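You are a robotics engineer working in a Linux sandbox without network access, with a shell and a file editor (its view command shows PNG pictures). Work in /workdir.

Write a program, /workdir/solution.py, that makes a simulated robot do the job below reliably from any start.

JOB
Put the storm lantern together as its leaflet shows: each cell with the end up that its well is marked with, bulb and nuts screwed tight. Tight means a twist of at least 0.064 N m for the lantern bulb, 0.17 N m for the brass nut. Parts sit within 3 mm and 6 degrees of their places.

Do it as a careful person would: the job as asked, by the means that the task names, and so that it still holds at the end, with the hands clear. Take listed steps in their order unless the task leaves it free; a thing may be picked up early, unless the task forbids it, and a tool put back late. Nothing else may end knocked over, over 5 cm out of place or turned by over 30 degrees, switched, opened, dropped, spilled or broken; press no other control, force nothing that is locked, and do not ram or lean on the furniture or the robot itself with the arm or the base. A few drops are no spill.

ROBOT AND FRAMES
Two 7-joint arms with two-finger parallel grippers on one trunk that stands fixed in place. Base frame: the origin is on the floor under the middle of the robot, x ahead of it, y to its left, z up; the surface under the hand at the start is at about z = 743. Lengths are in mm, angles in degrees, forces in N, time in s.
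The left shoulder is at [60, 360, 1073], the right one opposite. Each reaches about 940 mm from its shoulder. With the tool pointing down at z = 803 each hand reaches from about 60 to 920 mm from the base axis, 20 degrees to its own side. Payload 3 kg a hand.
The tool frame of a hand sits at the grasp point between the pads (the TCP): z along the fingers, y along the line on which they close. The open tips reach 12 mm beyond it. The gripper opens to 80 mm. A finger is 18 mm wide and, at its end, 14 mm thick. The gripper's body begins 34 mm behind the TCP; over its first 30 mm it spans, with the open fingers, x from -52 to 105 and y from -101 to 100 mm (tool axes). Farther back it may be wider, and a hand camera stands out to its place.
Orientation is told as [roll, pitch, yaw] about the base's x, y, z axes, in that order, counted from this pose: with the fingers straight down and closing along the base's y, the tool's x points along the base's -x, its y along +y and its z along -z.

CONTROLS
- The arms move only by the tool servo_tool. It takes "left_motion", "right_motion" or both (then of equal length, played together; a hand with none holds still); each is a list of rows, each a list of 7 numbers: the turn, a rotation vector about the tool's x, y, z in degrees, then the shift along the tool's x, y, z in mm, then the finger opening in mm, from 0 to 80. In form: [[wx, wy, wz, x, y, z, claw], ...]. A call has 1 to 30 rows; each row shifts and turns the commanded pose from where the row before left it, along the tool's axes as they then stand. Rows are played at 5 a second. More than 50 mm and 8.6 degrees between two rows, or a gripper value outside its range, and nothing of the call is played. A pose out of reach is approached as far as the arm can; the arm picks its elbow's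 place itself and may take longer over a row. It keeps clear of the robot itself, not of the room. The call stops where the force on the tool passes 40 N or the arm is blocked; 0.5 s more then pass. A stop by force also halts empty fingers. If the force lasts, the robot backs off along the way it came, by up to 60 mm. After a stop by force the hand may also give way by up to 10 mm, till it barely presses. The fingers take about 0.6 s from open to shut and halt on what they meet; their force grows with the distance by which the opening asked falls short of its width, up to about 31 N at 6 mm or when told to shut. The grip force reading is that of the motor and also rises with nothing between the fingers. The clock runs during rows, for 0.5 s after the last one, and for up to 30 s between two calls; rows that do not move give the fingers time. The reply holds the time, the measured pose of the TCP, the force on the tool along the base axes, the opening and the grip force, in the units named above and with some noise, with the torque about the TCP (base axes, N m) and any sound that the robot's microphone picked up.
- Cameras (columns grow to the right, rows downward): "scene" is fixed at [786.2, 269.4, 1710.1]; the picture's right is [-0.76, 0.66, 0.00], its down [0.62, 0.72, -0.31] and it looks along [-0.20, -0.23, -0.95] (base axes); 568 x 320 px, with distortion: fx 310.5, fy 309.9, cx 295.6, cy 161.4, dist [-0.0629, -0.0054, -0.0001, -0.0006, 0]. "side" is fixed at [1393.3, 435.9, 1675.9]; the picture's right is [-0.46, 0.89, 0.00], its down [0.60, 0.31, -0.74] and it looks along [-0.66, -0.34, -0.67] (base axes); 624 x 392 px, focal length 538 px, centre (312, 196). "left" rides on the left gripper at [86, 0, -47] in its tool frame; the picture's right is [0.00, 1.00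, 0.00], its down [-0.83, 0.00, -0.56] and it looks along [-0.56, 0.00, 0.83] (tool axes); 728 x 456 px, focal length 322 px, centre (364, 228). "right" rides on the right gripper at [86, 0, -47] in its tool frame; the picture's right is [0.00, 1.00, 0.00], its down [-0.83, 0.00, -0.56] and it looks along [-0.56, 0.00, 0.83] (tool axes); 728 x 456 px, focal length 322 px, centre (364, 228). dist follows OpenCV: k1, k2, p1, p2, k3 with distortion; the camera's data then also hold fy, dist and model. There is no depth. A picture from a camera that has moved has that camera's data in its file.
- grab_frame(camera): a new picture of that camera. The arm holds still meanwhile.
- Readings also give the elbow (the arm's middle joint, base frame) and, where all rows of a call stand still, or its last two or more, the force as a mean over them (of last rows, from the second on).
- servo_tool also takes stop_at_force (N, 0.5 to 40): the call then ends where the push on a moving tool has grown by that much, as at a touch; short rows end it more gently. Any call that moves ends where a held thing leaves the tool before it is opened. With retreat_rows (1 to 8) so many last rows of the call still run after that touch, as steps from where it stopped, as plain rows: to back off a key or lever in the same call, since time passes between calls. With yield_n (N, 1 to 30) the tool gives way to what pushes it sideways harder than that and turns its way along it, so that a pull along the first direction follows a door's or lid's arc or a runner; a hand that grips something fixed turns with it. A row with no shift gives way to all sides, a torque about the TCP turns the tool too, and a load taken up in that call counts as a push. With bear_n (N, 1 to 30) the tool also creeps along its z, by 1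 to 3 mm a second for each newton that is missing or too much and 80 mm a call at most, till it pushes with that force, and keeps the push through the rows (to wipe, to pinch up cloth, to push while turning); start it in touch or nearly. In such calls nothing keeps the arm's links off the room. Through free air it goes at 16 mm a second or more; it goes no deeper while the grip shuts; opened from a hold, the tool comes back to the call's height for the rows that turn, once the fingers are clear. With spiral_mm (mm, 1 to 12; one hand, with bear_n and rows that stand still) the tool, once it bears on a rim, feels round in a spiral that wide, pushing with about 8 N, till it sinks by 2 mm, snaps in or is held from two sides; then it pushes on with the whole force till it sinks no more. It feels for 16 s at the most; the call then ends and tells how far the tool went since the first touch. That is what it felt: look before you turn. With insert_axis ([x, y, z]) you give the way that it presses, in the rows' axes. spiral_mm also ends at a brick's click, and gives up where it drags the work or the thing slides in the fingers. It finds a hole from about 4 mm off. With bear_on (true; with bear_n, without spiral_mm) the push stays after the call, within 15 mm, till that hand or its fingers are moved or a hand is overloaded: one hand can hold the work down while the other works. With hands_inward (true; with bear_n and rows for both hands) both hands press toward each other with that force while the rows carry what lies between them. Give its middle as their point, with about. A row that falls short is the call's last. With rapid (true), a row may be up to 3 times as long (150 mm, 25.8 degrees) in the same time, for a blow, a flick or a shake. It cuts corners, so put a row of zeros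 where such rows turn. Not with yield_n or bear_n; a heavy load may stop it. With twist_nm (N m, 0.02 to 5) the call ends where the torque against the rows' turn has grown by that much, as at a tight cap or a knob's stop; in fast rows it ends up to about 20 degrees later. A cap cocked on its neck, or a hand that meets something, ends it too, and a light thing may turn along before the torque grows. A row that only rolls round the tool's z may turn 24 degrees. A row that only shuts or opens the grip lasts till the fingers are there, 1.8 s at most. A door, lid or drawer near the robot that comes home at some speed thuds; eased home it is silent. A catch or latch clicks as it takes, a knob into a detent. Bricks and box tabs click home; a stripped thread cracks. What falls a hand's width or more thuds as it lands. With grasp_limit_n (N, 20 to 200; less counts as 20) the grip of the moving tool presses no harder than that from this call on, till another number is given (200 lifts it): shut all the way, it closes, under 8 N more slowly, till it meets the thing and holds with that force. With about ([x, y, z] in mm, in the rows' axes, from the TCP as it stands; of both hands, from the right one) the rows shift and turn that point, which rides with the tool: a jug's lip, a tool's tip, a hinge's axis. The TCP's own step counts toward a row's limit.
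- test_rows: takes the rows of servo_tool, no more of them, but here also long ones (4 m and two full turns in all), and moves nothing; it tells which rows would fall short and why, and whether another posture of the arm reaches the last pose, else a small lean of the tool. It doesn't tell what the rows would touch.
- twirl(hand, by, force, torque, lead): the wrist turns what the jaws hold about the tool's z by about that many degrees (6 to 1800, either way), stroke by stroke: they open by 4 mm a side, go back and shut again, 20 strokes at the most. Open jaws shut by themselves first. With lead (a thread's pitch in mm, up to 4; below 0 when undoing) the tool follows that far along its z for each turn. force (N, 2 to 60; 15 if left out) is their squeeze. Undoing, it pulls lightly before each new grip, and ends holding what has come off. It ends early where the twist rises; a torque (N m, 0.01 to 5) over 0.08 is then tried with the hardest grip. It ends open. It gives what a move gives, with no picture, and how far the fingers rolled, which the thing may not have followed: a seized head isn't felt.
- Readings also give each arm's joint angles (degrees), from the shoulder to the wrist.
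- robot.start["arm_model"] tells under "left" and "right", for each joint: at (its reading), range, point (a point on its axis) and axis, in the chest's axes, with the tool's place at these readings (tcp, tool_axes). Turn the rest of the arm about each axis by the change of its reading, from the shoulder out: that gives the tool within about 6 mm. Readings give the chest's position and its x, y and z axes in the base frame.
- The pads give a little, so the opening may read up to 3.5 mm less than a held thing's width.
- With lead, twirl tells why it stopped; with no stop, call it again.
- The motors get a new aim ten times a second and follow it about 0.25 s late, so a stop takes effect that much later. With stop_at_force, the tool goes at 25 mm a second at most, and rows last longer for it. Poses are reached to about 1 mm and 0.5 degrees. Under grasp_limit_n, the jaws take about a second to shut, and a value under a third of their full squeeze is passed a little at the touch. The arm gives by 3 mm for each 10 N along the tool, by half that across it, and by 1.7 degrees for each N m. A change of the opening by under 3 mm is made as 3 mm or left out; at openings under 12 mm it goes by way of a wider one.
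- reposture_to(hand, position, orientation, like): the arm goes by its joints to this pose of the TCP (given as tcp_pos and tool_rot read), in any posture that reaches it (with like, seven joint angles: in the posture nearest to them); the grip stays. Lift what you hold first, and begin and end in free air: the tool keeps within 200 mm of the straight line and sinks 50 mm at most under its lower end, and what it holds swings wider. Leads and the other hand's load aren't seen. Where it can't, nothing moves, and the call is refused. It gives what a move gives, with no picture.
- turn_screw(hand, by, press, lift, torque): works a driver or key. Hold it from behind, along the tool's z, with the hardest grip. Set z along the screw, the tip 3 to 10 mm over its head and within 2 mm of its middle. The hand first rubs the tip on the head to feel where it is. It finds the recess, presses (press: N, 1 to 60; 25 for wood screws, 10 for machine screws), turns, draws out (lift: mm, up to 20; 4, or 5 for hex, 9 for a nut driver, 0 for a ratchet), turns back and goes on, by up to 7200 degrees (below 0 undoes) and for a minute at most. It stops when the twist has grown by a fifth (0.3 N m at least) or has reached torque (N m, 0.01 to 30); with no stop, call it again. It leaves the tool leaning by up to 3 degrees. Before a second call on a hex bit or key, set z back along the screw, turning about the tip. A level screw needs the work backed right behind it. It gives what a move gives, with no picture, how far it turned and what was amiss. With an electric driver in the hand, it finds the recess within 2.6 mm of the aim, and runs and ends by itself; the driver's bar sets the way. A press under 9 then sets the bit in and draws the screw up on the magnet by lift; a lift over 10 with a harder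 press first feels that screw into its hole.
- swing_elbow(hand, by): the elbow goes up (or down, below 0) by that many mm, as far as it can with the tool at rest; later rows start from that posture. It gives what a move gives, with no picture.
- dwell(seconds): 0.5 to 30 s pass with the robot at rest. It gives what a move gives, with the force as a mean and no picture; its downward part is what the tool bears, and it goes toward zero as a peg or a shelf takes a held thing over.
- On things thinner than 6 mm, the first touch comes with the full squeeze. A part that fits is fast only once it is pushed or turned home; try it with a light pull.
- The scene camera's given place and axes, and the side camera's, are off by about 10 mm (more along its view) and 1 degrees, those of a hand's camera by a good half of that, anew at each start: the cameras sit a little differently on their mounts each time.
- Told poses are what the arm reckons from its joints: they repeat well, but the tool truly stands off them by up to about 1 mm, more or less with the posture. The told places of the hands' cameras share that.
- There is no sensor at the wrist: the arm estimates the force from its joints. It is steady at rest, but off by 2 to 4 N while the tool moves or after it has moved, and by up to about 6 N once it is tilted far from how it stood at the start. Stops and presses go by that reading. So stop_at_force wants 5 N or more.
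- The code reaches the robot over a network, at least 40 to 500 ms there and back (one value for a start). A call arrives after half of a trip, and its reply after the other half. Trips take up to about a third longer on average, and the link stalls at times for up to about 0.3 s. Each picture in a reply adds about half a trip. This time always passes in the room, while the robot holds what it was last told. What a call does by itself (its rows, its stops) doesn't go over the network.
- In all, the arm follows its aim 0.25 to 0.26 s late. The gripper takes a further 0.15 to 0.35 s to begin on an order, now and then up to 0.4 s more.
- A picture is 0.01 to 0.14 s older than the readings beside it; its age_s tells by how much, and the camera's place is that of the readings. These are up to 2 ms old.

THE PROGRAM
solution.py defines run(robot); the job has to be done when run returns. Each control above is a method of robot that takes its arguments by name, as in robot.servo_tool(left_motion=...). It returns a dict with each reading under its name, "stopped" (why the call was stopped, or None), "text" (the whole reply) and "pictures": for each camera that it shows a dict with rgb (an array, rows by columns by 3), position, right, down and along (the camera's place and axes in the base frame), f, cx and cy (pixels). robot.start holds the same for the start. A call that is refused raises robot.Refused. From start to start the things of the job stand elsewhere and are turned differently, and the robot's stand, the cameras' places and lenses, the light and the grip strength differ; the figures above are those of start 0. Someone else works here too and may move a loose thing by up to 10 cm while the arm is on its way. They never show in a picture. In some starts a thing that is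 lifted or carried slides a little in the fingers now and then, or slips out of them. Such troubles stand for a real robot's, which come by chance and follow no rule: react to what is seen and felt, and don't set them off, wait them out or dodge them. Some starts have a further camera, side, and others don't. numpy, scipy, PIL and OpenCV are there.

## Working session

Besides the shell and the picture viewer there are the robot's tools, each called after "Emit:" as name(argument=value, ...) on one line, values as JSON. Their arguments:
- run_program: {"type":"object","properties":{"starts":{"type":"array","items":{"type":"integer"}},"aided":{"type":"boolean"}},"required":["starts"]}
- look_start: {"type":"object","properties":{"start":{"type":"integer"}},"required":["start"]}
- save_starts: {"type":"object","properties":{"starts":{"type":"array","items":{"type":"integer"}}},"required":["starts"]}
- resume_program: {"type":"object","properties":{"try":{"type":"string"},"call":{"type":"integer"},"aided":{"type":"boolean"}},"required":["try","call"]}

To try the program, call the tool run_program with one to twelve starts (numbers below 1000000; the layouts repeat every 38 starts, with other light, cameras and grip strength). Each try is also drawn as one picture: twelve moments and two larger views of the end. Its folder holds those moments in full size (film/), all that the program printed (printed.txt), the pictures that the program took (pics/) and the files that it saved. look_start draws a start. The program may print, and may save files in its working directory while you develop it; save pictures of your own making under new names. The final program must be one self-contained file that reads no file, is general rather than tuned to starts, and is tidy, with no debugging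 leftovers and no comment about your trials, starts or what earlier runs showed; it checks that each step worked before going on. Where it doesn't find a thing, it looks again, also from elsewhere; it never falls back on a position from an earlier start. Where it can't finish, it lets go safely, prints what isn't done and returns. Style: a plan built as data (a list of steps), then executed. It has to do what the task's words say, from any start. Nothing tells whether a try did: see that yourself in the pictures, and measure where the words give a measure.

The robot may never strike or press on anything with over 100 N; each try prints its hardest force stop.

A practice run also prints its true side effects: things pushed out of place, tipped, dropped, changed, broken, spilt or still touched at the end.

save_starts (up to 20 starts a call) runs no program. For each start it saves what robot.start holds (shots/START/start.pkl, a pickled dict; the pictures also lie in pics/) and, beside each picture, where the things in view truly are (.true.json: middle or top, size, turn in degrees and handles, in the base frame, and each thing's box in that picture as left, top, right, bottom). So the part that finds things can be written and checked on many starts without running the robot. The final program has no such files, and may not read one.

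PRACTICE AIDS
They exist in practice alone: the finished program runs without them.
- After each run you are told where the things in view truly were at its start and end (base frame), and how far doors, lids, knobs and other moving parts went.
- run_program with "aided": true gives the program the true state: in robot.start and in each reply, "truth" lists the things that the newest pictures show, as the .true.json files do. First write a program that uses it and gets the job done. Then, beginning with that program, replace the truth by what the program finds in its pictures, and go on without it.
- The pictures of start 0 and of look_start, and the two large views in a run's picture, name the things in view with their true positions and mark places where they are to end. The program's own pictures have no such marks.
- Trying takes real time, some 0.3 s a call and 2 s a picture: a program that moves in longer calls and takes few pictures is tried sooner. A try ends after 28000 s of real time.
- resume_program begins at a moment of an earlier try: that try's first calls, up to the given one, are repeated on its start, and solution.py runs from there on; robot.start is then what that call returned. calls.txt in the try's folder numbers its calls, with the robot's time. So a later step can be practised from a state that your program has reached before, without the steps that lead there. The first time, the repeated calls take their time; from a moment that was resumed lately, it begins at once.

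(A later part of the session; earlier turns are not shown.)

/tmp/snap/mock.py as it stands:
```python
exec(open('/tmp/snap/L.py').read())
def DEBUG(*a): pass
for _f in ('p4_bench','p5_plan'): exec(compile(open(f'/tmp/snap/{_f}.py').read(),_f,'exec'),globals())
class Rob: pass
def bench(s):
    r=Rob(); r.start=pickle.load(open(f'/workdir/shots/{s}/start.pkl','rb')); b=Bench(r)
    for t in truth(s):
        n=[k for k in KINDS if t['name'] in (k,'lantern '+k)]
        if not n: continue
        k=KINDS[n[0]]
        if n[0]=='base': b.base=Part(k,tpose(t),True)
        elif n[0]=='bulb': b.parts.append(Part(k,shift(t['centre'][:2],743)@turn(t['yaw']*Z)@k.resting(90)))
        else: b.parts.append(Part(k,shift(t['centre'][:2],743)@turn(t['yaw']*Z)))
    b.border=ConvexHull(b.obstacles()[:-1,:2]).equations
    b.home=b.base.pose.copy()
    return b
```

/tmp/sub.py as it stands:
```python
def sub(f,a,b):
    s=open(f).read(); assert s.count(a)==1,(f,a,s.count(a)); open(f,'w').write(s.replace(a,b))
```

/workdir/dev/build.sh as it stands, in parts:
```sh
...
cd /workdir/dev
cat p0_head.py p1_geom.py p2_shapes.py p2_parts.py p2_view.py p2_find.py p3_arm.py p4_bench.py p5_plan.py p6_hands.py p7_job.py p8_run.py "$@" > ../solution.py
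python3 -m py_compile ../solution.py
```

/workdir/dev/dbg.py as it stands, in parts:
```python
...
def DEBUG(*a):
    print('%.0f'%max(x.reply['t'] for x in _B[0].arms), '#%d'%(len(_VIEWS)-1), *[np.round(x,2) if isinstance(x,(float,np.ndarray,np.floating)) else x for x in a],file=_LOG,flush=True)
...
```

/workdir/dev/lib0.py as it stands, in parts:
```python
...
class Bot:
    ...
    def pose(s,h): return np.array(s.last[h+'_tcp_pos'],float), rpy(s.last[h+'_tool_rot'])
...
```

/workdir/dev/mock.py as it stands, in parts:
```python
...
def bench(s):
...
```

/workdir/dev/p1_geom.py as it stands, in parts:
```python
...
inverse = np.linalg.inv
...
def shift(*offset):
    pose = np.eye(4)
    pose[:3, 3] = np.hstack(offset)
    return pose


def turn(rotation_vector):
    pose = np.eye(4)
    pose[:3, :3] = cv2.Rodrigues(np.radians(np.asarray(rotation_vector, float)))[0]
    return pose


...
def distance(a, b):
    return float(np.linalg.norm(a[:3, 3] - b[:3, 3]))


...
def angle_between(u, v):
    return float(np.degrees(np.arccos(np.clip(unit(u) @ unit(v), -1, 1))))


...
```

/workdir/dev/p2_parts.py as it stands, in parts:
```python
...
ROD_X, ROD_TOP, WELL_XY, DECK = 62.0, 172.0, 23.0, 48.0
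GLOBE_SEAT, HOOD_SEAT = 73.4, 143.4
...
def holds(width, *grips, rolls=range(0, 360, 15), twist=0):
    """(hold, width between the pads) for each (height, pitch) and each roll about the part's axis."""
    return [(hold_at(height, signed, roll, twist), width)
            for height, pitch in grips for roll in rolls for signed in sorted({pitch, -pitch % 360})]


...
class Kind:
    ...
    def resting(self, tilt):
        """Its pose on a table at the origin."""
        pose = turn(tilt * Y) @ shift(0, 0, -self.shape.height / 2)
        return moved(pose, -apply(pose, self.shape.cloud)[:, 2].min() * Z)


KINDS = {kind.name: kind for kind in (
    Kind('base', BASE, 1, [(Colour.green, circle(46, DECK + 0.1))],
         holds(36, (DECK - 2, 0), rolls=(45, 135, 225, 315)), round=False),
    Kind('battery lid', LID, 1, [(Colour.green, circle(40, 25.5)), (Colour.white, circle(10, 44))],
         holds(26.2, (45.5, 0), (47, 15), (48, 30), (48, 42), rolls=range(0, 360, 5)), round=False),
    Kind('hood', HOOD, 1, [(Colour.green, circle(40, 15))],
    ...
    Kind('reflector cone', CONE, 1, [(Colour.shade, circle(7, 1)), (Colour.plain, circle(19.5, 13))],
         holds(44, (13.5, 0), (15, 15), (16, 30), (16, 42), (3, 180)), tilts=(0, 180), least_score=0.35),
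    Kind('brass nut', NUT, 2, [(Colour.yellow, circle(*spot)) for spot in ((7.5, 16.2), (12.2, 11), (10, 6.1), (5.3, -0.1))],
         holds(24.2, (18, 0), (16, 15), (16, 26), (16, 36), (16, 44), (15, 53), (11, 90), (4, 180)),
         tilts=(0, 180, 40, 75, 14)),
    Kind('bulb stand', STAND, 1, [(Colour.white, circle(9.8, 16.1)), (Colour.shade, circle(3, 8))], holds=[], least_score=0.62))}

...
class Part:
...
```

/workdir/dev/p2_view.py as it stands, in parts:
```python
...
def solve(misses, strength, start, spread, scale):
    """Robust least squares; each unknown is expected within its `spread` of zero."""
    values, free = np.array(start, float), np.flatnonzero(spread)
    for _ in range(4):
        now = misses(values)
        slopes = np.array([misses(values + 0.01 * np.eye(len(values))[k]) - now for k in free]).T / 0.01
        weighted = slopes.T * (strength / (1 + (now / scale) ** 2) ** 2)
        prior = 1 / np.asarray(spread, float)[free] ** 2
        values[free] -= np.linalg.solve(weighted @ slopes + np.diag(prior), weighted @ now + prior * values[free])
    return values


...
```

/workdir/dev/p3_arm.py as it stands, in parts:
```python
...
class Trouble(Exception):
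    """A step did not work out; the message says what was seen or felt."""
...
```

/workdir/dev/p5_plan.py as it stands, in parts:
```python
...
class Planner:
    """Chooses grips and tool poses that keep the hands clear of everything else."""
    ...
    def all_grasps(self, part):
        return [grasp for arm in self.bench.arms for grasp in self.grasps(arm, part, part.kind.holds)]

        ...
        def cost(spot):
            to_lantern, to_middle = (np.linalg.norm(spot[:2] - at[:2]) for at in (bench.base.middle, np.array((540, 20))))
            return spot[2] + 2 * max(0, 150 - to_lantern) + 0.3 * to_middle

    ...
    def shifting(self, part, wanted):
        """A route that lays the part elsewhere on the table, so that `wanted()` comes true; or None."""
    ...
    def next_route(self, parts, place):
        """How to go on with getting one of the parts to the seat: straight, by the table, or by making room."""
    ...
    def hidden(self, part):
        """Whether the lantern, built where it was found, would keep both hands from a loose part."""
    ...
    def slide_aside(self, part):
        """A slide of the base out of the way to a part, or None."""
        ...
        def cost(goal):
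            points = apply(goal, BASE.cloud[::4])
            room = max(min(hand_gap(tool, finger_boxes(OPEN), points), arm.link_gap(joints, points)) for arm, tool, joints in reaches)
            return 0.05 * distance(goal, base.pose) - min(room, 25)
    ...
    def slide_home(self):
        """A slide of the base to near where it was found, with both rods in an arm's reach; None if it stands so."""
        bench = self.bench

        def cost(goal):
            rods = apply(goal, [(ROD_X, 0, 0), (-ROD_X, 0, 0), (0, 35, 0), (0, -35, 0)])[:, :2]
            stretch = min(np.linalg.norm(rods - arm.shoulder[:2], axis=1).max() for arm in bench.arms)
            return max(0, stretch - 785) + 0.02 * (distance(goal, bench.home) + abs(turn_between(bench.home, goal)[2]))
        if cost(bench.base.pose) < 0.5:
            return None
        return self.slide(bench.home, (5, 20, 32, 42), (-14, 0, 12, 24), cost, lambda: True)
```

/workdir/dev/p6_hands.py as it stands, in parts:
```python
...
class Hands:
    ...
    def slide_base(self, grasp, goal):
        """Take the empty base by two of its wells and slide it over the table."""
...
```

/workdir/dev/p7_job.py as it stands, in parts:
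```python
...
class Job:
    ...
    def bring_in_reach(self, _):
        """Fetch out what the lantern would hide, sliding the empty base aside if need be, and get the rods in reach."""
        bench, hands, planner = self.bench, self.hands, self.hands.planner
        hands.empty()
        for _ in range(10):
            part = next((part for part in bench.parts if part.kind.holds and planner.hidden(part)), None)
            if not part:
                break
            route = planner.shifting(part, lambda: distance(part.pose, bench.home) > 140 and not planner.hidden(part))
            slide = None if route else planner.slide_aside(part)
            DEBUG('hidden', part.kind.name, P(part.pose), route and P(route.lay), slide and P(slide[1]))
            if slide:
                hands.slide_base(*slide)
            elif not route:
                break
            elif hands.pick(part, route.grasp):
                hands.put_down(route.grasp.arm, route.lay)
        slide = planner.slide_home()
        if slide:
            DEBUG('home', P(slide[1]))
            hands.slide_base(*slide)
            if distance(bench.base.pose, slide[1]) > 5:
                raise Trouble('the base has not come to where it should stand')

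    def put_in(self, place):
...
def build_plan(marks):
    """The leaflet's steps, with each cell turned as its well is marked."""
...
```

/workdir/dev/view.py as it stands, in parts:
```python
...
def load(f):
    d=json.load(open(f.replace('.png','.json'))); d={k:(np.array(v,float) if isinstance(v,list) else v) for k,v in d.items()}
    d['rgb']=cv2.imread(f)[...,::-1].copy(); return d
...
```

View /workdir/runs/046_start110/film.png

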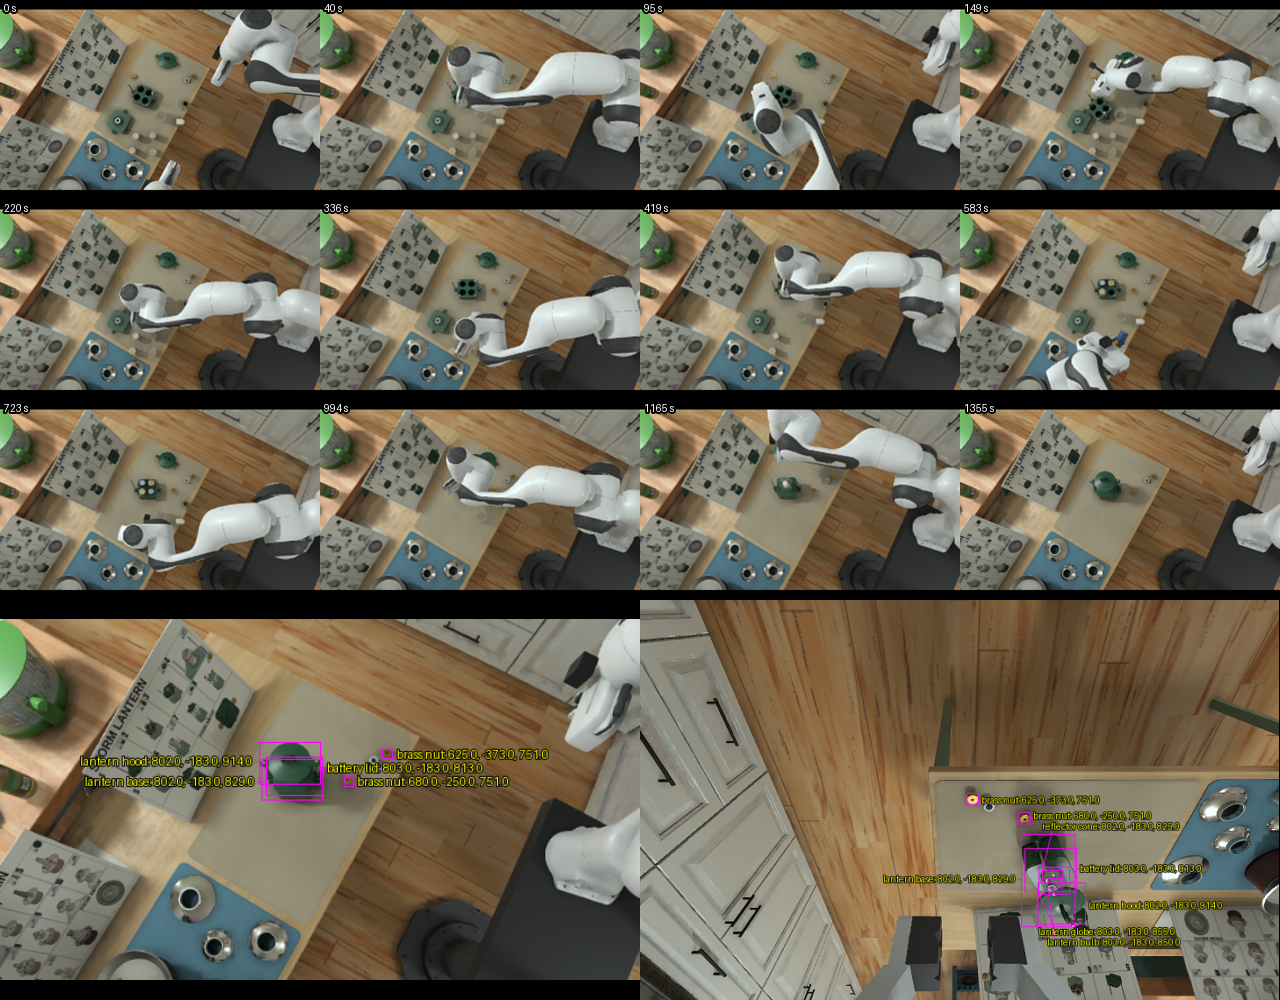

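View /workdir/runs/046_start85/film.png

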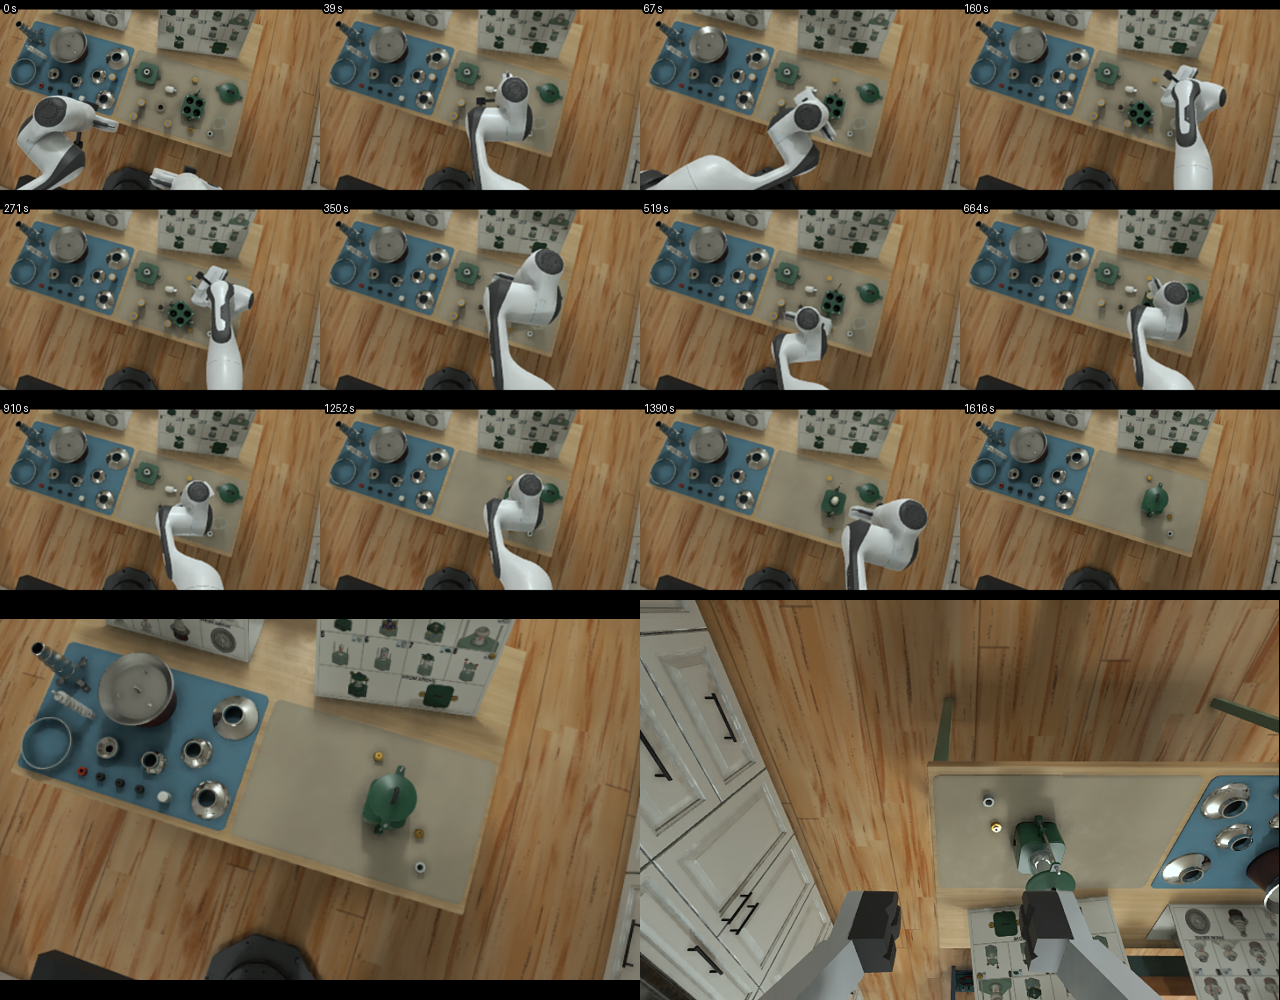

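```bash
cd /workdir/dev; cat dry.py; cat L.py
```

```text
# dry run of the whole program on true layouts: perfect robot, perfect vision, collision bookkeeping
import sys; sys.path.insert(0,'/workdir'); sys.path.insert(0,'/workdir/dev')
exec(open('/workdir/dev/mock.py').read())
for _f in ('p6_hands','p7_job','p8_run'): exec(compile(open(f'/workdir/dev/{_f}.py').read(),_f,'exec'),globals())
import traceback
VERB=[0]
def DEBUG(*a):
    if VERB[0] or a[0] in('TROUBLE','short','refused','hidden','home'): print('  ',*[np.round(x,2) if isinstance(x,(float,np.ndarray,np.floating)) else x for x in a])
    if a[0]=='meeting': LOG.append(a[1].split('|')[0][1:].replace('.0','')+' '+a[1].split('|')[1].split()[0]+a[2].split('|')[1].split()[0])
    if a[0]=='route' and a[-1]: LOG.append('lay '+a[1])
def MARK(p): return ''
def TRUE(*a): return ''
def TRACE(): return ' < '.join('%s:%d'%(f.name,f.lineno) for f in traceback.extract_tb(sys.exc_info()[2])[::-1])
class Robot:
    class Refused(Exception): pass
    def __init__(s,start): s.start=start; s.t=0; s.n=0; s.worst=(99,''); s.hop=0
    def bind(s,b):
        s.b=b; s.pose={a.side:a.tool.copy() for a in b.arms}; s.q={a.side:a.joints.copy() for a in b.arms}; s.w={a.side:80. for a in b.arms}
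    def reply(s,stopped=None):
        r={'t':s.t,'stopped':stopped,'text':'chest axes'}; s.n+=1; s.t+=0.8
        for k in s.pose:
            r.update({k+'_tcp_pos':s.pose[k][:3,3].copy(),k+'_tool_rot':told_angles(s.pose[k]),k+'_joint angles':s.q[k],k+'_grip_width':s.w[k],k+'_contact_force':[0,0,0],k+'_wrist_torque':[0,0,0],k+'_finger_force':0})
        return r
    def dwell(s,seconds): return s.reply()
    def reposture_to(s,hand,position,orientation,like):
        a=[a for a in s.b.arms if a.side==hand][0]; q0=s.q[hand]; tr=[a.forward(q)[0] for q in np.linspace(q0,like,15)]
        off=max(segment_gap(tr[0][:3,3],tr[-1][:3,3]+1e-3,t[None,:3,3]) for t in tr)
        if np.abs(like-q0).max()>178 or off>190 or sag(tr)>47: raise s.Refused('off %.0f sag %.0f'%(off,sag(tr)))
        s.t+=max(np.abs(np.array(like)-q0).max()/42,distance(tr[0],tr[-1])/260)
        p=shift(position); p[:3,:3]=Rotation.from_euler('xyz',orientation,degrees=True).as_matrix()@FLIP; s.pose[hand]=p; s.q[hand]=np.array(like)
        return s.reply()
    def servo_tool(s,**k):
        side='left' if 'left_motion' in k else 'right'; a=[a for a in s.b.arms if a.side==side][0]; p=s.pose[side]; stopped=None; rows=k[side+'_motion']
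        fr=sys._getframe(); names={}
        while fr: names[fr.f_code.co_name]=fr.f_locals; fr=fr.f_back
        for i,r in enumerate(rows):
            pure=not any(r[:2]) and not any(r[3:6])
            assert np.linalg.norm(r[3:6])<=50 and np.linalg.norm(r[:3])<=(24 if pure else 8.6),r
            n=p@shift(r[3:6])@turn(r[:3]); s.t+=max(.2,np.linalg.norm(r[3:6])/25 if 'stop_at_force' in k else 0)
            if 'press_home' in names and 'stop_at_force' in k and 'top' in names['press_home'] and n[2,3]<names['press_home']['top']: stopped='force'; break
            if 'twist_nm' in k:
                pl=names['stroke']['place']
                if pl.turns+i*r[2]/360>pl.thread.turns+.05: stopped='torque grew'; break
            p=n
            if r[6]>0: s.w[side]=r[6]
            elif 'shut_on' in names: s.w[side]=names['shut_on']['width']
        if 'bear_n' in k: pl=names['start_thread']['place']; p=moved(p,(pl.thread.length-(p@a.hold)[2,3]+names['start_thread']['seat'][2,3])*Z)
        q=a.posture(p)
        if q is None: LOG.append('UNREACH '+' '.join(n for n in names if n in('approach','pick','stroke','pass_on','put_down','withdraw','rise','press_home','start_thread','enter')))
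        else: s.q[side]=q
        s.pose[side]=p
        return s.reply(stopped)
class NV:
    def __init__(s,a): s.arm=a; s.tool=a.tool
Arm.look=lambda s:NV(s)
Bench.sight_lantern=lambda s,v,l=None:None
Bench.confirm=lambda s,p,v:True
Hands.regard=lambda s,a,v:None
Job.rise_in_picture=lambda s,v,p:0.0
def fit(*a,**k): return np.eye(4),1.0
def calibrate(arm,base,views): LOG.append('cal%d'%(len(views)-5)); return base,1.0
def sight_base(*a): return TB[0].pose
_B0=Bench; TB=[None]
def dry(s,edit=None):
    global Bench,LOG
    LOG=[]; Bench=_B0; b=bench(s); r=Robot(b.robot.start); b.robot=r
    if edit: edit(b)
    for a in b.arms: a.robot=r
    r.bind(b); TB[0]=b.base; parts,border=b.parts,b.border
    def survey():
        b.base=None; b.parts=[]; b.border=_B0(r).border; w=b.sweep()
        for a in b.arms[::-1]: b.set_up_camera(a,w[a])
        b.parts=parts; b.border=border; b.marks=[1,-1,1,-1] if s%2 else [-1,1,-1,1]
    b.survey=survey; Bench=lambda r:b
    t=time.time(); print('start',s,end=' '); run(r); print('    t %.0f calls %d cpu %.0f'%(r.t,r.n,time.time()-t),LOG); Bench=_B0
    return b
if __name__=='__main__':
    for s in sys.argv[1:]:
        if s=='v': VERB[0]=1
        else: dry(int(s))
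import sys,pickle,time; sys.path.insert(0,'/workdir'); sys.path.insert(0,'/workdir/dev')
from ds import *
from mont import mont
for _f in ('p0_head','p1_geom','p2_shapes','p2_parts','p2_view','p2_find','p3_arm'):
    exec(compile(open(f'/workdir/dev/{_f}.py').read(),_f,'exec'),globals())
np.set_printoptions(precision=2,suppress=True,linewidth=170)
class FA:
    def __init__(s,side): s.side=side; s.mount_error=np.zeros(6)
def loadviews(f):
    arms={s:FA(s) for s in ('left','right')}; out=[]
    for d in pickle.load(open(f,'rb')):
        a=arms[d['side']]; a.tool=d['tool']; a.width=d['width']
        v=View(a,d['pic']); v.tag=d.get('tag'); v.raw=d['pic']['rgb']; v.joints=d.get('joints'); v.d=d; out.append(v)
    return arms,out
def sno(f): return int(f.split('start')[1].split('/')[0])
def tpose(t):
    return shift(t['centre'][:2],t['foot_top_z'][0])@turn(t['yaw']*Z)
def draw(v,items,centre=None,half=100,scale=3,gamma=.7,others=()):
    if centre is None: centre=apply(items[0][1],[0,0,min(items[0][0].height/2,40)])
    u=v.project(np.array([centre]))[0].round().astype(int)
    M=np.array([[scale,0,-(u[0]-half)*scale],[0,scale,-(u[1]-half)*scale]],float)
    im=cv2.warpAffine((255*(v.raw[...,::-1]/255.)**gamma).astype(np.uint8),M,(int(2*half*scale),)*2,flags=cv2.INTER_CUBIC)
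    for sh,po in items:
        p,_=sh.edges(apply(inverse(po),v.camera[:3,3])); P=apply(po,p); P=P[v.shows(P,others)]
        for q in v.project(P)@M[:,:2].T+M[:,2]: cv2.circle(im,tuple((q*16).round().astype(int)),14,(0,0,255),-1,cv2.LINE_AA,4)
    return im
def calviews(f):
    arms,V=loadviews(f); C=pickle.load(open('/workdir/dev/cal.pkl','rb'))
    for s,a in arms.items(): a.mount_error,a.base=C[sno(f),s]
    for v in V: v.mask_fingers()
    return arms,V
def runviews(r):
    arms={s:FA(s) for s in ('left','right')}; out=[]
    for d in pickle.load(open(f'/workdir/runs/{r}/views.pkl','rb')):
        a=FA(d['side']); a.mount_error=d['mount']; a.tool=d['tool']; a.width=d['width']; a.hold=d['held'] and d['held'][1]
        d['pic']['rgb']=cv2.imdecode(d['jpg'],1)
        v=View(a,d['pic']); v.tag=d.get('tag'); v.raw=d['pic']['rgb']; v.d=d; v.n=len(out); out.append(v)
    return out
def P(p): return '[%.1f %.1f %.1f|t%.1f y%.1f]'%(*p[:3,3],angle_between(p[:3,2],Z),bearing(p[:3,0]))
```

```bash
cd /workdir; ls runs/046_start85 runs/046_start85/film; ls runs/046_start85/pics | tail -4; ls runs/046_start85/pics | wc -l; cat dev/mock.py; cat dev/ds.py; grep -h "hidden\|home \|STEP bring" runs/040_start72/log.txt runs/040_start47/log.txt | head -20; for s in 34 9 0; do ls -d shots/$s; done
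```

```text
runs/046_start85:
calls.txt
film
film.png
pics
printed.txt
solution.py

runs/046_start85/film:
00_0s.png
01_39s.png
02_67s.png
03_160s.png
04_271s.png
05_350s.png
06_519s.png
07_664s.png
08_910s.png
09_1252s.png
10_1390s.png
11_1616s.png
804_right.json
804_right.png
807_right.json
807_right.png
338
exec(open('/workdir/dev/L.py').read())
def DEBUG(*a): pass
for _f in ('p4_bench','p5_plan'): exec(compile(open(f'/workdir/dev/{_f}.py').read(),_f,'exec'),globals())
class Rob: pass
def bench(s):
    r=Rob(); r.start=pickle.load(open(f'/workdir/shots/{s}/start.pkl','rb')); b=Bench(r)
    for t in truth(s):
        n=[k for k in KINDS if t['name'] in (k,'lantern '+k)]
        if not n: continue
        k=KINDS[n[0]]
        if n[0]=='base': b.base=Part(k,tpose(t),True)
        elif n[0]=='bulb': b.parts.append(Part(k,shift(t['centre'][:2],743)@turn(t['yaw']*Z)@k.resting(90)))
        else: b.parts.append(Part(k,shift(t['centre'][:2],743)@turn(t['yaw']*Z)))
    b.border=ConvexHull(b.obstacles()[:-1,:2]).equations
    b.home=b.base.pose.copy()
    return b
import pickle,glob,json,numpy as np
def starts(): return sorted(glob.glob('/workdir/runs/00[78]_start*/views.pkl'),key=lambda f:int(f.split('start')[1].split('/')[0]))
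def truth(s):
    T={}
    for f in glob.glob(f'/workdir/shots/{s%38}/pics/*.true.json'):
        for t in json.load(open(f))['things']: T[(t['name'],tuple(t['centre']))]=t
    return list(T.values())
74 #19 STEP bring everything within reach k0 call 47
74 #19 hidden brass nut [911.5 -213.3 742.4|t0.0 y-0.0] None [784.0 -73.2 742.4|t0.1 y-19.1]
134 #22 hidden brass nut [911.5 -213.3 742.4|t0.0 y-0.0] [680.0 -250.0 743.0|t0.0 y-60.0] None
187 #26 home [765.8 -161.9 743.0|t0.0 y-8.1]
263 #35 STEP press that cell home k2 call 121
318 #42 STEP press that cell home k4 call 153
435 #53 STEP press that cell home k6 call 214
547 #64 STEP press that cell home k8 call 271
67 #19 STEP bring everything within reach k0 call 47
67 #19 hidden brass nut [878.7 -192.8 743.0|t0.0 y-0.0] None [692.6 -169.2 743.2|t0.1 y60.1]
129 #22 hidden brass nut [878.7 -192.8 743.0|t0.0 y-0.0] [715.5 87.4 747.9|t40.0 y-48.4] None
191 #26 home [761.4 -213.5 743.0|t0.0 y0.1]
268 #35 STEP press that cell home k2 call 128
367 #49 STEP press that cell home k4 call 187
482 #60 STEP press that cell home k6 call 252
591 #71 STEP press that cell home k8 call 313
shots/34
shots/9
shots/0
```

Emit:
save_starts(starts=[85,110])

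```text
shots/85: start.pkl, pics/000_scene.true.json, pics/000_right.true.json, pics/000_left.true.json, pics/000_side.true.json
shots/110: start.pkl, pics/000_scene.true.json, pics/000_right.true.json, pics/000_left.true.json, pics/000_side.true.json
```

```bash
cd /workdir; cat > /tmp/loc.py <<'EOF'
import json,cv2,numpy as np,glob
T=json.load(open('shots/85/pics/000_scene.true.json'))['things']
for t in T: print(t['name'],t['centre'],t.get('box'))
print(json.load(open('shots/85/pics/000_scene.json')))
ims=[cv2.imread(f) for f in sorted(glob.glob('runs/046_start85/film/*.png'))]
print(ims[0].shape)
EOF
python3 /tmp/loc.py | cut -c1-400; ls runs/046_start85/pics/*.png | tail -22 | xargs -n1 basename | tr '\n' ' '; python3 - <<'EOF'
import cv2,glob,numpy as np
f=sorted(glob.glob('/workdir/runs/046_start85/pics/*.png'))[-9:]
ims=[cv2.resize(cv2.imread(x),(546,342)) for x in f]
cv2.imwrite('/tmp/a.png',np.vstack([np.hstack(ims[i:i+3]) for i in (0,3,6)]))
EOF
```

```text
lantern base [742.0, -219.0, 829.0] [321, 139, 365, 199]
lantern cell [617.0, 33.0, 774.0] [231, 183, 247, 197]
lantern cell [632.0, -127.0, 774.0] [291, 195, 304, 209]
lantern cell [765.0, 192.0, 774.0] [193, 114, 210, 130]
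lantern cell [688.0, 19.0, 774.0] [245, 159, 259, 174]
battery lid [841.0, 43.0, 765.0] [238, 92, 286, 135]
reflector cone [697.0, -71.0, 751.0] [277, 166, 293, 182]
lantern globe [701.0, -353.0, 781.0] [373, 190, 402, 213]
lantern hood [866.0, -375.0, 770.0] [383, 130, 431, 166]
lantern bulb [796.0, -93.0, 758.0] [292, 136, 313, 148]
brass nut [633.0, -242.0, 751.0] [334, 210, 344, 219]
brass nut [879.0, -193.0, 751.0] [341, 121, 350, 129]
large tier [653.0, 207.0, 756.0] [168, 142, 204, 178]
auger cap [625.0, 313.0, 757.0] [140, 153, 152, 163]
small tier [757.0, 281.0, 756.0] [160, 104, 189, 133]
thumb nut [625.0, 383.0, 751.0] [119, 146, 128, 155]
{'position': [597.5, -133.6, 1742.0], 'right': [0.2935, -0.956, 0.0], 'down': [-0.9453, -0.2902, -0.1493], 'along': [0.1427, 0.0438, -0.9888], 'f': 361.9, 'cx': 295.6, 'cy': 161.4, 'fy': 361.3, 'dist': [-0.0629, -0.0054, -0.0001, -0.0006, 0], 'model': 'radial', 'age_s': 0.128}
(400, 640, 3)
727_right.png 731_right.png 737_right.png 745_right.png 749_right.png 752_right.png 757_right.png 760_right.png 762_right.png 764_right.png 767_right.png 775_right.png 780_right.png 784_right.png 788_right.png 793_right.png 795_right.png 797_right.png 800_right.png 802_right.png 804_right.png 807_right.png 
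```

View /tmp/a.png

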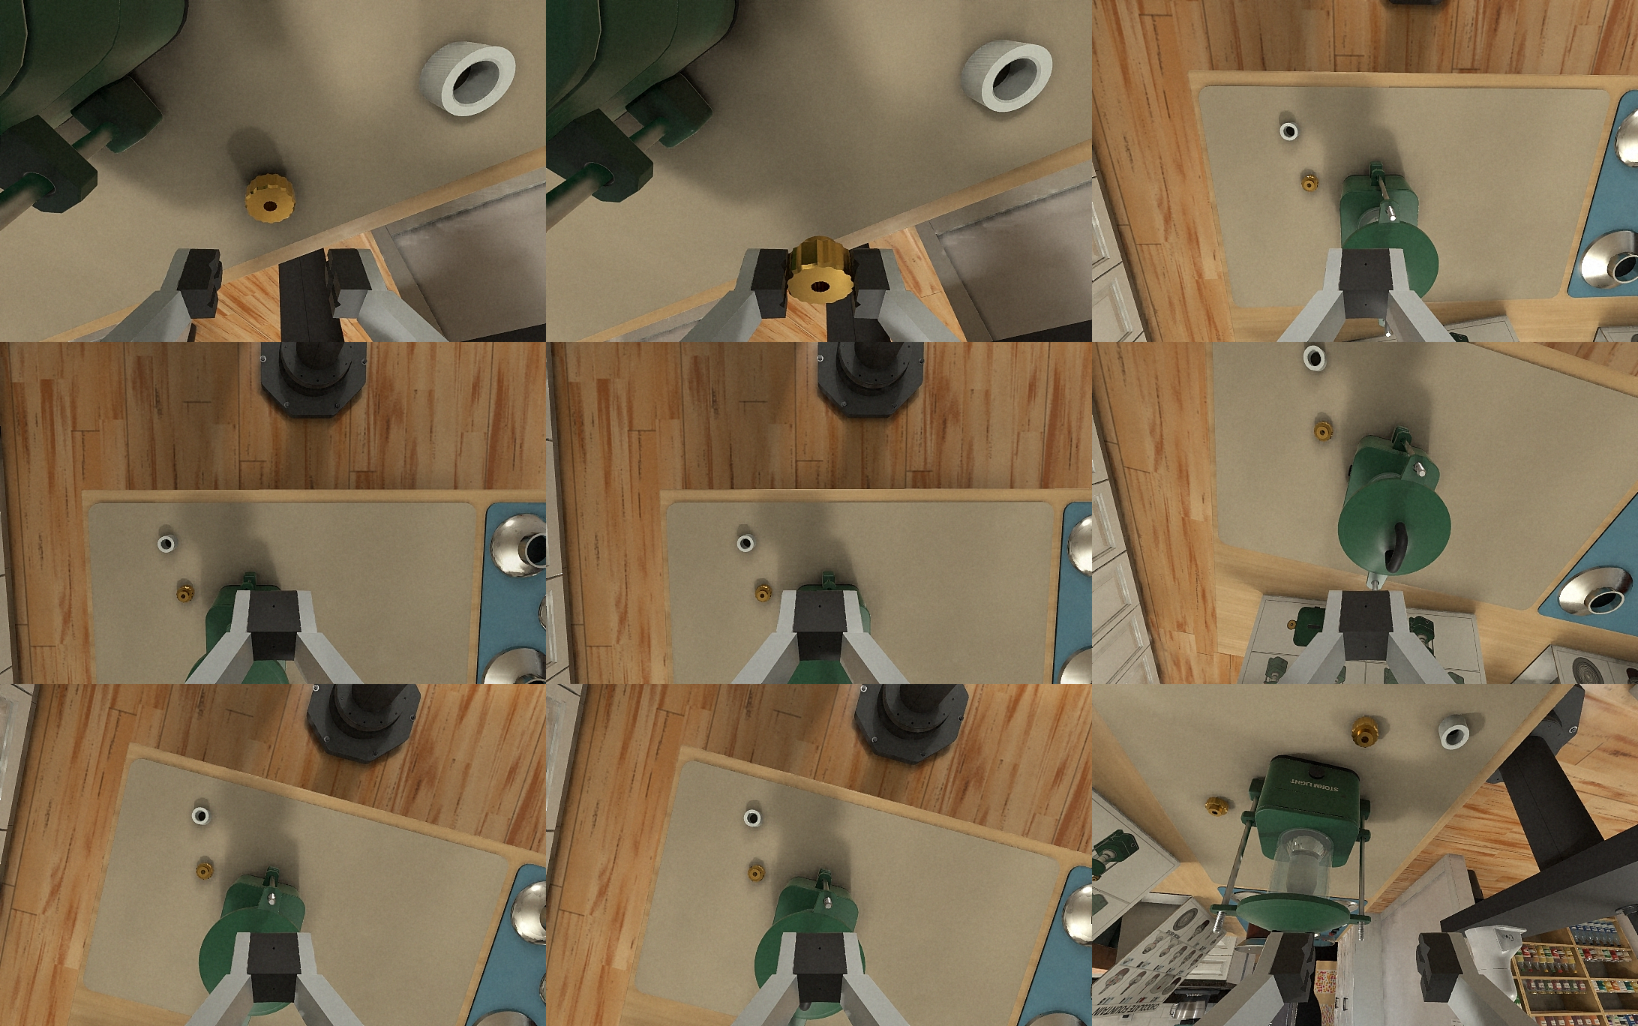

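```bash
cd /workdir; cat > /tmp/s85.py <<'EOF'
exec(open('/workdir/dev/mock.py').read())
for _f in ('p6_hands','p7_job','p8_run'): exec(compile(open(f'/workdir/dev/{_f}.py').read(),_f,'exec'),globals())
import json
def ray(n,u,v,z):
    c=json.load(open(f'/workdir/runs/046_start85/pics/{n}_right.json')); d=np.array(c['along'])+(u-c['cx'])/c['f']*np.array(c['right'])+(v-c['cy'])/c['f']*np.array(c['down'])
    p=np.array(c['position']); return p+d*(z-p[2])/d[2]
k=728/546
if __name__=='__main__':
    print('nut1',ray(807,(1365-1092)*k,(731-684)*k,752),ray(793,(1309-1092)*k,183*k,752))
    print('nut2',ray(807,(1216-1092)*k,(805-684)*k,752)); print('stand',ray(807,(1454-1092)*k,(735-684)*k,759))
    print('rod tops',ray(807,(1218-1092)*k,(937-684)*k,915),ray(807,(1366-1092)*k,(935-684)*k,915),'foot',ray(793,(1376-1092)*k,168*k,763))
EOF
python3 /tmp/s85.py; python3 - <<'EOF'
import cv2,glob,numpy as np
f=sorted(glob.glob('/workdir/runs/046_start85/pics/*.png'))
print([x[-13:-4] for x in f[18:50]])
ims=[cv2.putText(cv2.resize(cv2.imread(x),(400,250)),x[-13:-4],(5,20),0,.6,(0,255,255),2) for x in f[19:43]]
cv2.imwrite('/tmp/a.png',np.vstack([np.hstack(ims[i:i+4]) for i in range(0,24,4)]))
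EOF
```

```text
nut1 [ 724.38 -320.38  752.  ] [ 718.77 -314.63  752.  ]
nut2 [ 879.26 -176.12  752.  ]
stand [ 648.63 -341.68  759.  ]
rod tops [ 825.74 -207.21  915.  ] [ 704.15 -248.28  915.  ] foot [ 693.1  -215.14  763.  ]
['041_right', '/048_left', '/050_left', '/053_left', '/055_left', '/057_left', '065_right', '068_right', '076_right', '081_right', '087_right', '094_right', '101_right', '103_right', '105_right', '108_right', '110_right', '112_right', '116_right', '121_right', '125_right', '132_right', '135_right', '146_right', '150_right', '153_right', '158_right', '160_right', '162_right', '164_right', '166_right', '168_right']
```

View /tmp/a.png

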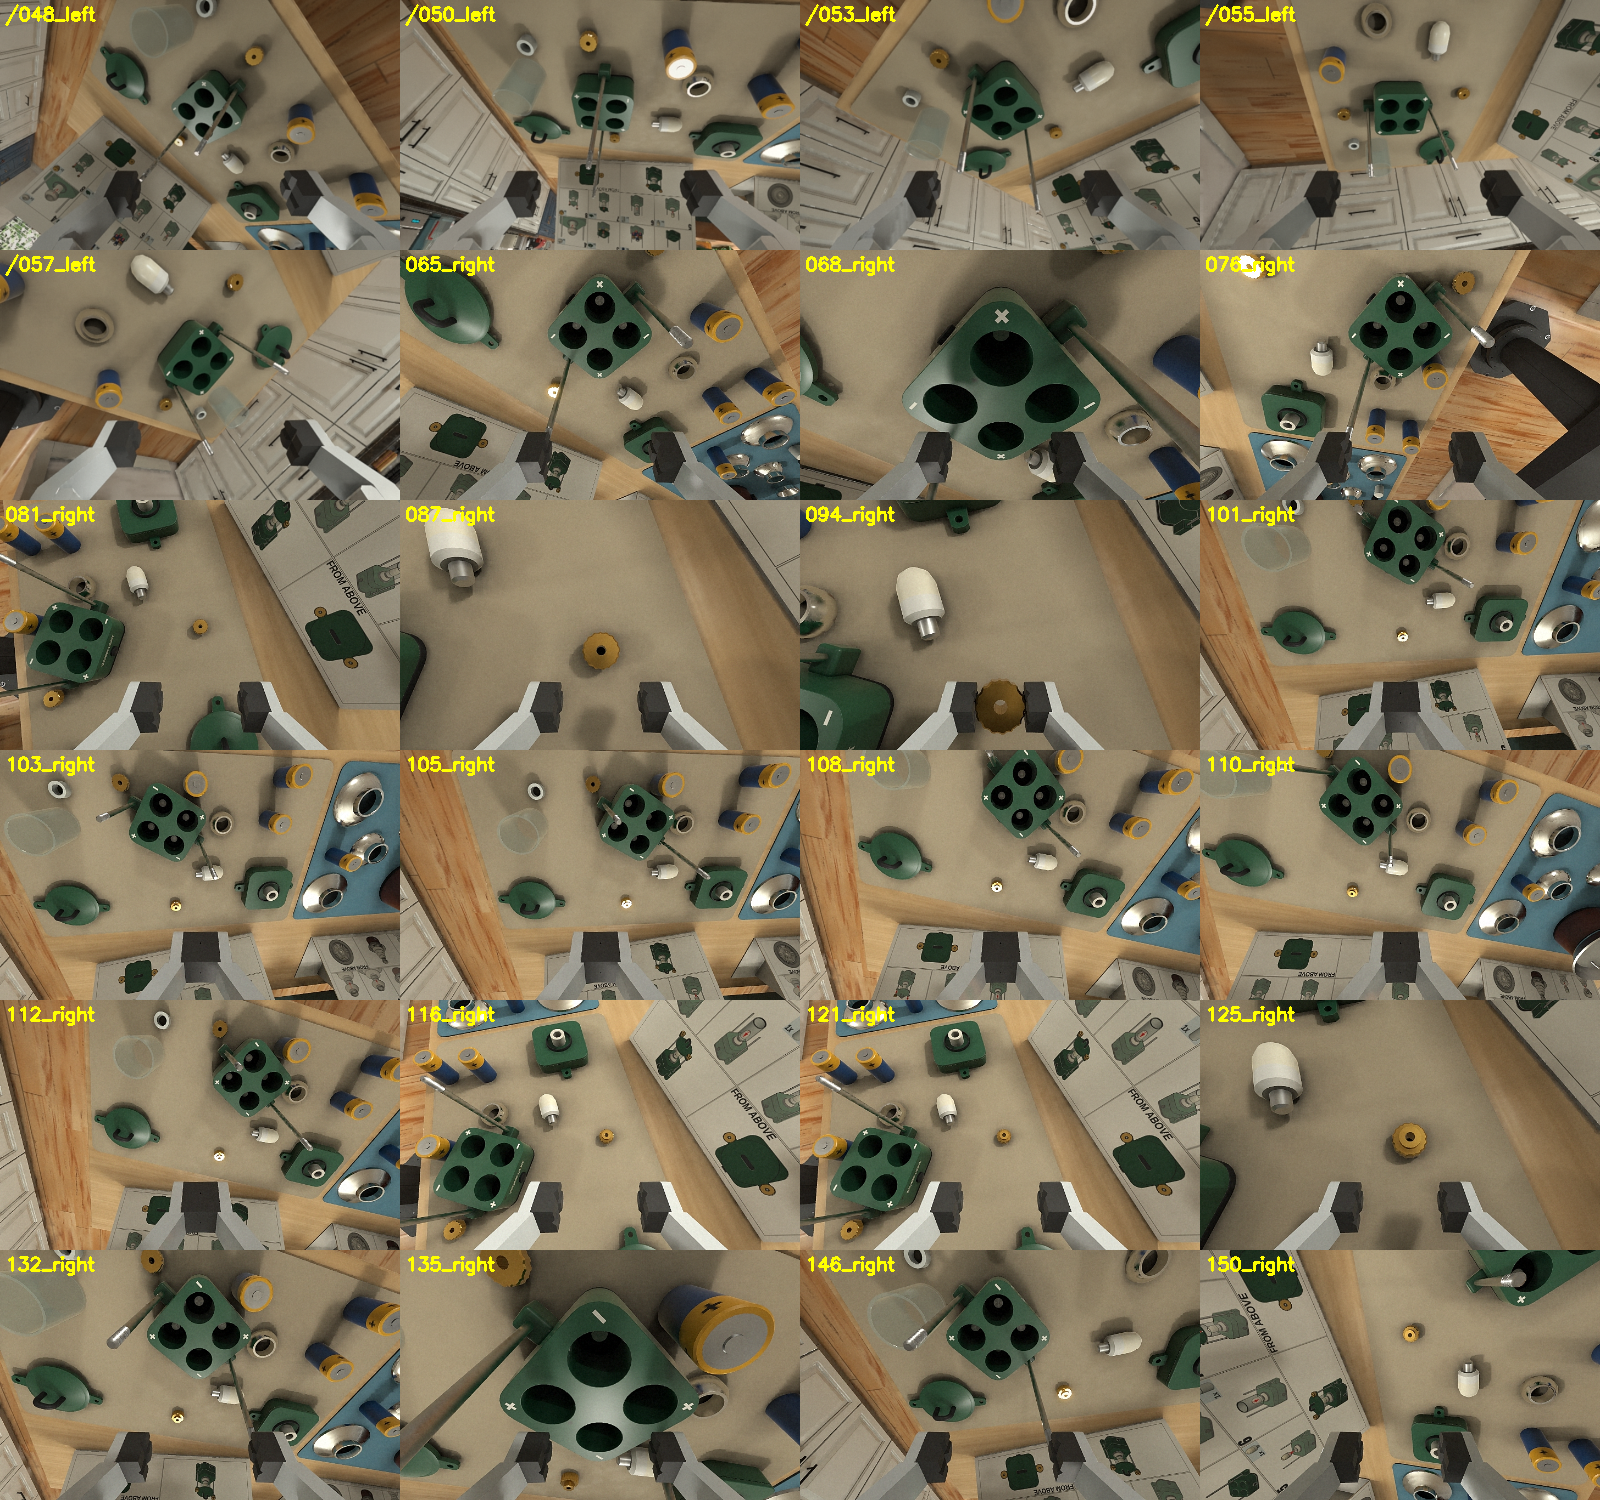

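```bash
cd /workdir/dev; cat > /tmp/ed3.py <<'EOF'
import sys; sys.path.insert(0,'/tmp')
from sub import sub
sub('p2_parts.py', """         holds(24.2, (18, 0), (16, 15), (16, 26), (16, 36), (16, 44), (15, 53), (11, 90), (4, 180)),
""", """         holds(24.2, (18, 0), (16, 15), (16, 26), (16, 36), (16, 44), (15, 53), (11, 90))
         + holds(24.2, (4, 180), (1, 165), (0, 154), (0, 144), (0, 136), (1, 127)),
""")
sub('p2_parts.py', """(16, 30), (16, 42), (3, 180)), tilts=(0, 180), least_score=0.35),""", """(16, 30), (16, 42), (3, 180), (2, 165), (1, 150), (1, 138)),
         tilts=(0, 180), least_score=0.35),""")
sub('p5_plan.py', '''        """A slide of the base to near where it was found, with both rods in an arm's reach; None if it stands so."""''',
 '''        """A slide of the base toward where it was found and both rods are in an arm's reach; None if none gains."""''')
sub('p5_plan.py', """        if cost(bench.base.pose) < 0.5:
            return None
        return self.slide(bench.home, (5, 20, 32, 42), (-14, 0, 12, 24), cost, lambda: True)""",
"""        most = cost(bench.base.pose) - 0.5
        if most < 0:
            return None
        return self.slide(bench.home, (5, 20, 32, 42), (-14, 0, 12, 24), cost, lambda: cost(bench.base.pose) < most)""")
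sub('p7_job.py', """        slide = planner.slide_home()
        if slide:
            DEBUG('home', P(slide[1]))
            hands.slide_base(*slide)
            if distance(bench.base.pose, slide[1]) > 5:
                raise Trouble('the base has not come to where it should stand')
""", """        for _ in range(4):
            slide = planner.slide_home()
            if not slide:
                return
            DEBUG('home', P(slide[1]))
            hands.slide_base(*slide)
        raise Trouble('the base does not come to where it should stand')
""")
EOF
python3 /tmp/ed3.py
cat > /tmp/t85.py <<'EOF'
exec(open('/tmp/s85.py').read().replace("__name__=='__main__'","0"))
b=bench(9); pl=Planner(b); NK=KINDS['brass nut']
home=b.base.pose.copy()
def nut(x,y,t): return Part(NK,shift(x,y,743)@NK.resting(t))
# early state: base aside, far nut upside down
far=[p for p in b.parts if p.kind is NK and p.pose[0,3]>800][0]
b.base.pose=shift(692.6,-169.2,743)@turn(60*Z); far.pose=nut(879,-176,180).pose
t=time.time(); print('hidden',pl.hidden(far),len(pl.all_grasps(far)))
r=pl.shifting(far,lambda: distance(far.pose,b.home)>140 and not pl.hidden(far)); print(r and P(r.lay),time.time()-t)
# end state
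for yaw in (0,10):
    b.base.pose=shift(761,-214,743)@turn(yaw*Z)
    stand=[p for p in b.parts if p.kind.name=='bulb stand']
    b.parts=[Part(KINDS[n],b.base.pose@shift(0,0,z),True) for n,z in (('battery lid',DECK),('globe',GLOBE_SEAT),('hood',HOOD_SEAT))]+[Part(KINDS['bulb stand'],shift(648,-342,743))]
    n1,n2=nut(721,-317,180),nut(879,-176,180); b.parts+=[n1,n2]
    place=build_plan([1,1,-1,-1])[-7].place
    t=time.time(); print([len(pl.all_grasps(n)) for n in (n1,n2)]); r=pl.next_route([n1,n2],place); print(r and (P(r.part.pose),r.grasp.arm.side,r.take is not None,r.lay is not None and P(r.lay)),time.time()-t)
EOF
python3 /tmp/t85.py &
cat > /tmp/t110.py <<'EOF'
exec(open('/tmp/s85.py').read().replace("__name__=='__main__'","0"))
import json
for n in sorted(glob.glob('/workdir/runs/046_start110/pics/*.json'))[18:40]:
    c=json.load(open(n)); p=np.array(c['position']); print(n[-14:-5],p.round(),end='; ')
b=bench(34); pl=Planner(b); NK=KINDS['brass nut']
far=[p for p in b.parts if p.kind is NK and p.pose[0,3]>800][0]; far.pose=shift(680,-250,743)
print(); print([(p.kind.name,P(p.pose)) for p in b.parts])
for st in ((802,-183,30),(784,-73,-19),(790,-45,60),(784,-73,-54)):
    b.base.pose=shift(st[0],st[1],743)@turn(st[2]*Z); out=[]
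    for _ in range(4):
        s=pl.slide_home()
        if not s: break
        b.base.pose=s[1]; out.append(P(s[1]))
    print(st,out,flush=True)
EOF
python3 /tmp/t110.py; wait
```

```text
040_right [ 855. -265.  999.]; /047_left [ 622. -212. 1014.]; /049_left [ 562. -139.  978.]; /052_left [652. -36. 984.]; /054_left [ 724.   72. 1041.]; /056_left [ 824.   38. 1020.]; 064_right [ 869. -194.  996.]; 068_right [ 870. -194.  876.]; 078_right [ 821. -150.  997.]; 082_right [ 868. -213. 1045.]; 087_right [ 915. -212.  882.]; 092_right [ 671. -241. 1085.]; 094_right [ 672. -191. 1087.]; 096_right [ 671. -254. 1084.]; 099_right [ 676. -198. 1081.]; 101_right [ 669. -121. 1084.]; 103_right [ 660. -261. 1082.]; 107_right [ 706. -110.  996.]; 109_right [ 706. -110.  875.]; 118_right [667. -42. 996.]; 122_right [ 869. -189. 1046.]; 126_right [ 891. -147.  881.]; 
[('cell', '[611.0 79.0 743.0|t0.0 y171.0]'), ('cell', '[654.0 12.0 743.0|t0.0 y-52.0]'), ('cell', '[703.0 123.0 743.0|t0.0 y82.0]'), ('cell', '[724.0 56.0 743.0|t0.0 y-109.0]'), ('battery lid', '[846.0 36.0 743.0|t0.0 y-87.0]'), ('reflector cone', '[590.0 -215.0 743.0|t0.0 y89.0]'), ('globe', '[672.0 -94.0 743.0|t0.0 y-156.0]'), ('hood', '[798.0 -388.0 743.0|t0.0 y6.0]'), ('bulb', '[584.4 -87.8 758.1|t90.0 y-109.0]'), ('brass nut', '[625.0 -373.0 743.0|t0.0 y-160.0]'), ('brass nut', '[680.0 -250.0 743.0|t0.0 y0.0]')]
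(802, -183, 30) ['[761.4 -150.9 743.0|t0.0 y-8.0]']
(784, -73, -19) ['[765.6 -161.0 743.0|t0.0 y-8.0]', '[761.4 -150.9 743.0|t0.0 y-8.0]']
(790, -45, 60) ['[765.6 -161.0 743.0|t0.0 y-8.0]', '[761.4 -150.9 743.0|t0.0 y-8.0]']
(784, -73, -54) ['[765.6 -161.0 743.0|t0.0 y-8.0]', '[761.4 -150.9 743.0|t0.0 y-8.0]']
hidden True 0
None 2.22796630859375
[34, 0]
('[721.0 -317.0 759.1|t180.0 y180.0]', 'right', False, '[660.0 -70.0 759.1|t180.0 y-90.0]') 13.069958686828613
[33, 0]
('[721.0 -317.0 759.1|t180.0 y180.0]', 'right', False, '[660.0 -70.0 759.1|t180.0 y30.0]') 12.937456607818604
```

```bash
cd /workdir/dev; cat > /tmp/t85b.py <<'EOF'
exec(open('/tmp/s85.py').read().replace("__name__=='__main__'","0"))
b=bench(9); pl=Planner(b); NK=KINDS['brass nut']
def nut(x,y,t): return Part(NK,shift(x,y,743)@NK.resting(t))
far=[p for p in b.parts if p.kind is NK and p.pose[0,3]>800][0]
aside=shift(692.6,-169.2,743)@turn(60*Z)
for bp in (aside,shift(0,0,-500)):
  for t in (0,180,40,75,14):
    b.base.pose=bp; far.pose=nut(879,-176,t).pose; G=pl.all_grasps(far)
    print(t,len(G),sorted({round(angle_between((far.pose@inverse(g.hold))[:3,2],-Z)) for g in G}))
b.base.pose=aside; far.pose=nut(879,-176,180).pose
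s=pl.slide_aside(far); print(s and P(s[1]))
if s:
    b.base.pose=s[1]; r=pl.shifting(far,lambda: distance(far.pose,b.home)>140 and not pl.hidden(far)); print(r and P(r.lay))
EOF
python3 /tmp/t85b.py
```

```text
0 0 []
180 0 []
40 0 []
75 0 []
14 0 []
0 30 [15, 26, 36, 44, 53]
180 30 [15, 26, 36, 44, 53]
40 0 []
75 2 [15]
14 20 [22, 23, 25, 28, 30, 31, 32, 39, 40, 41, 44]
None
```

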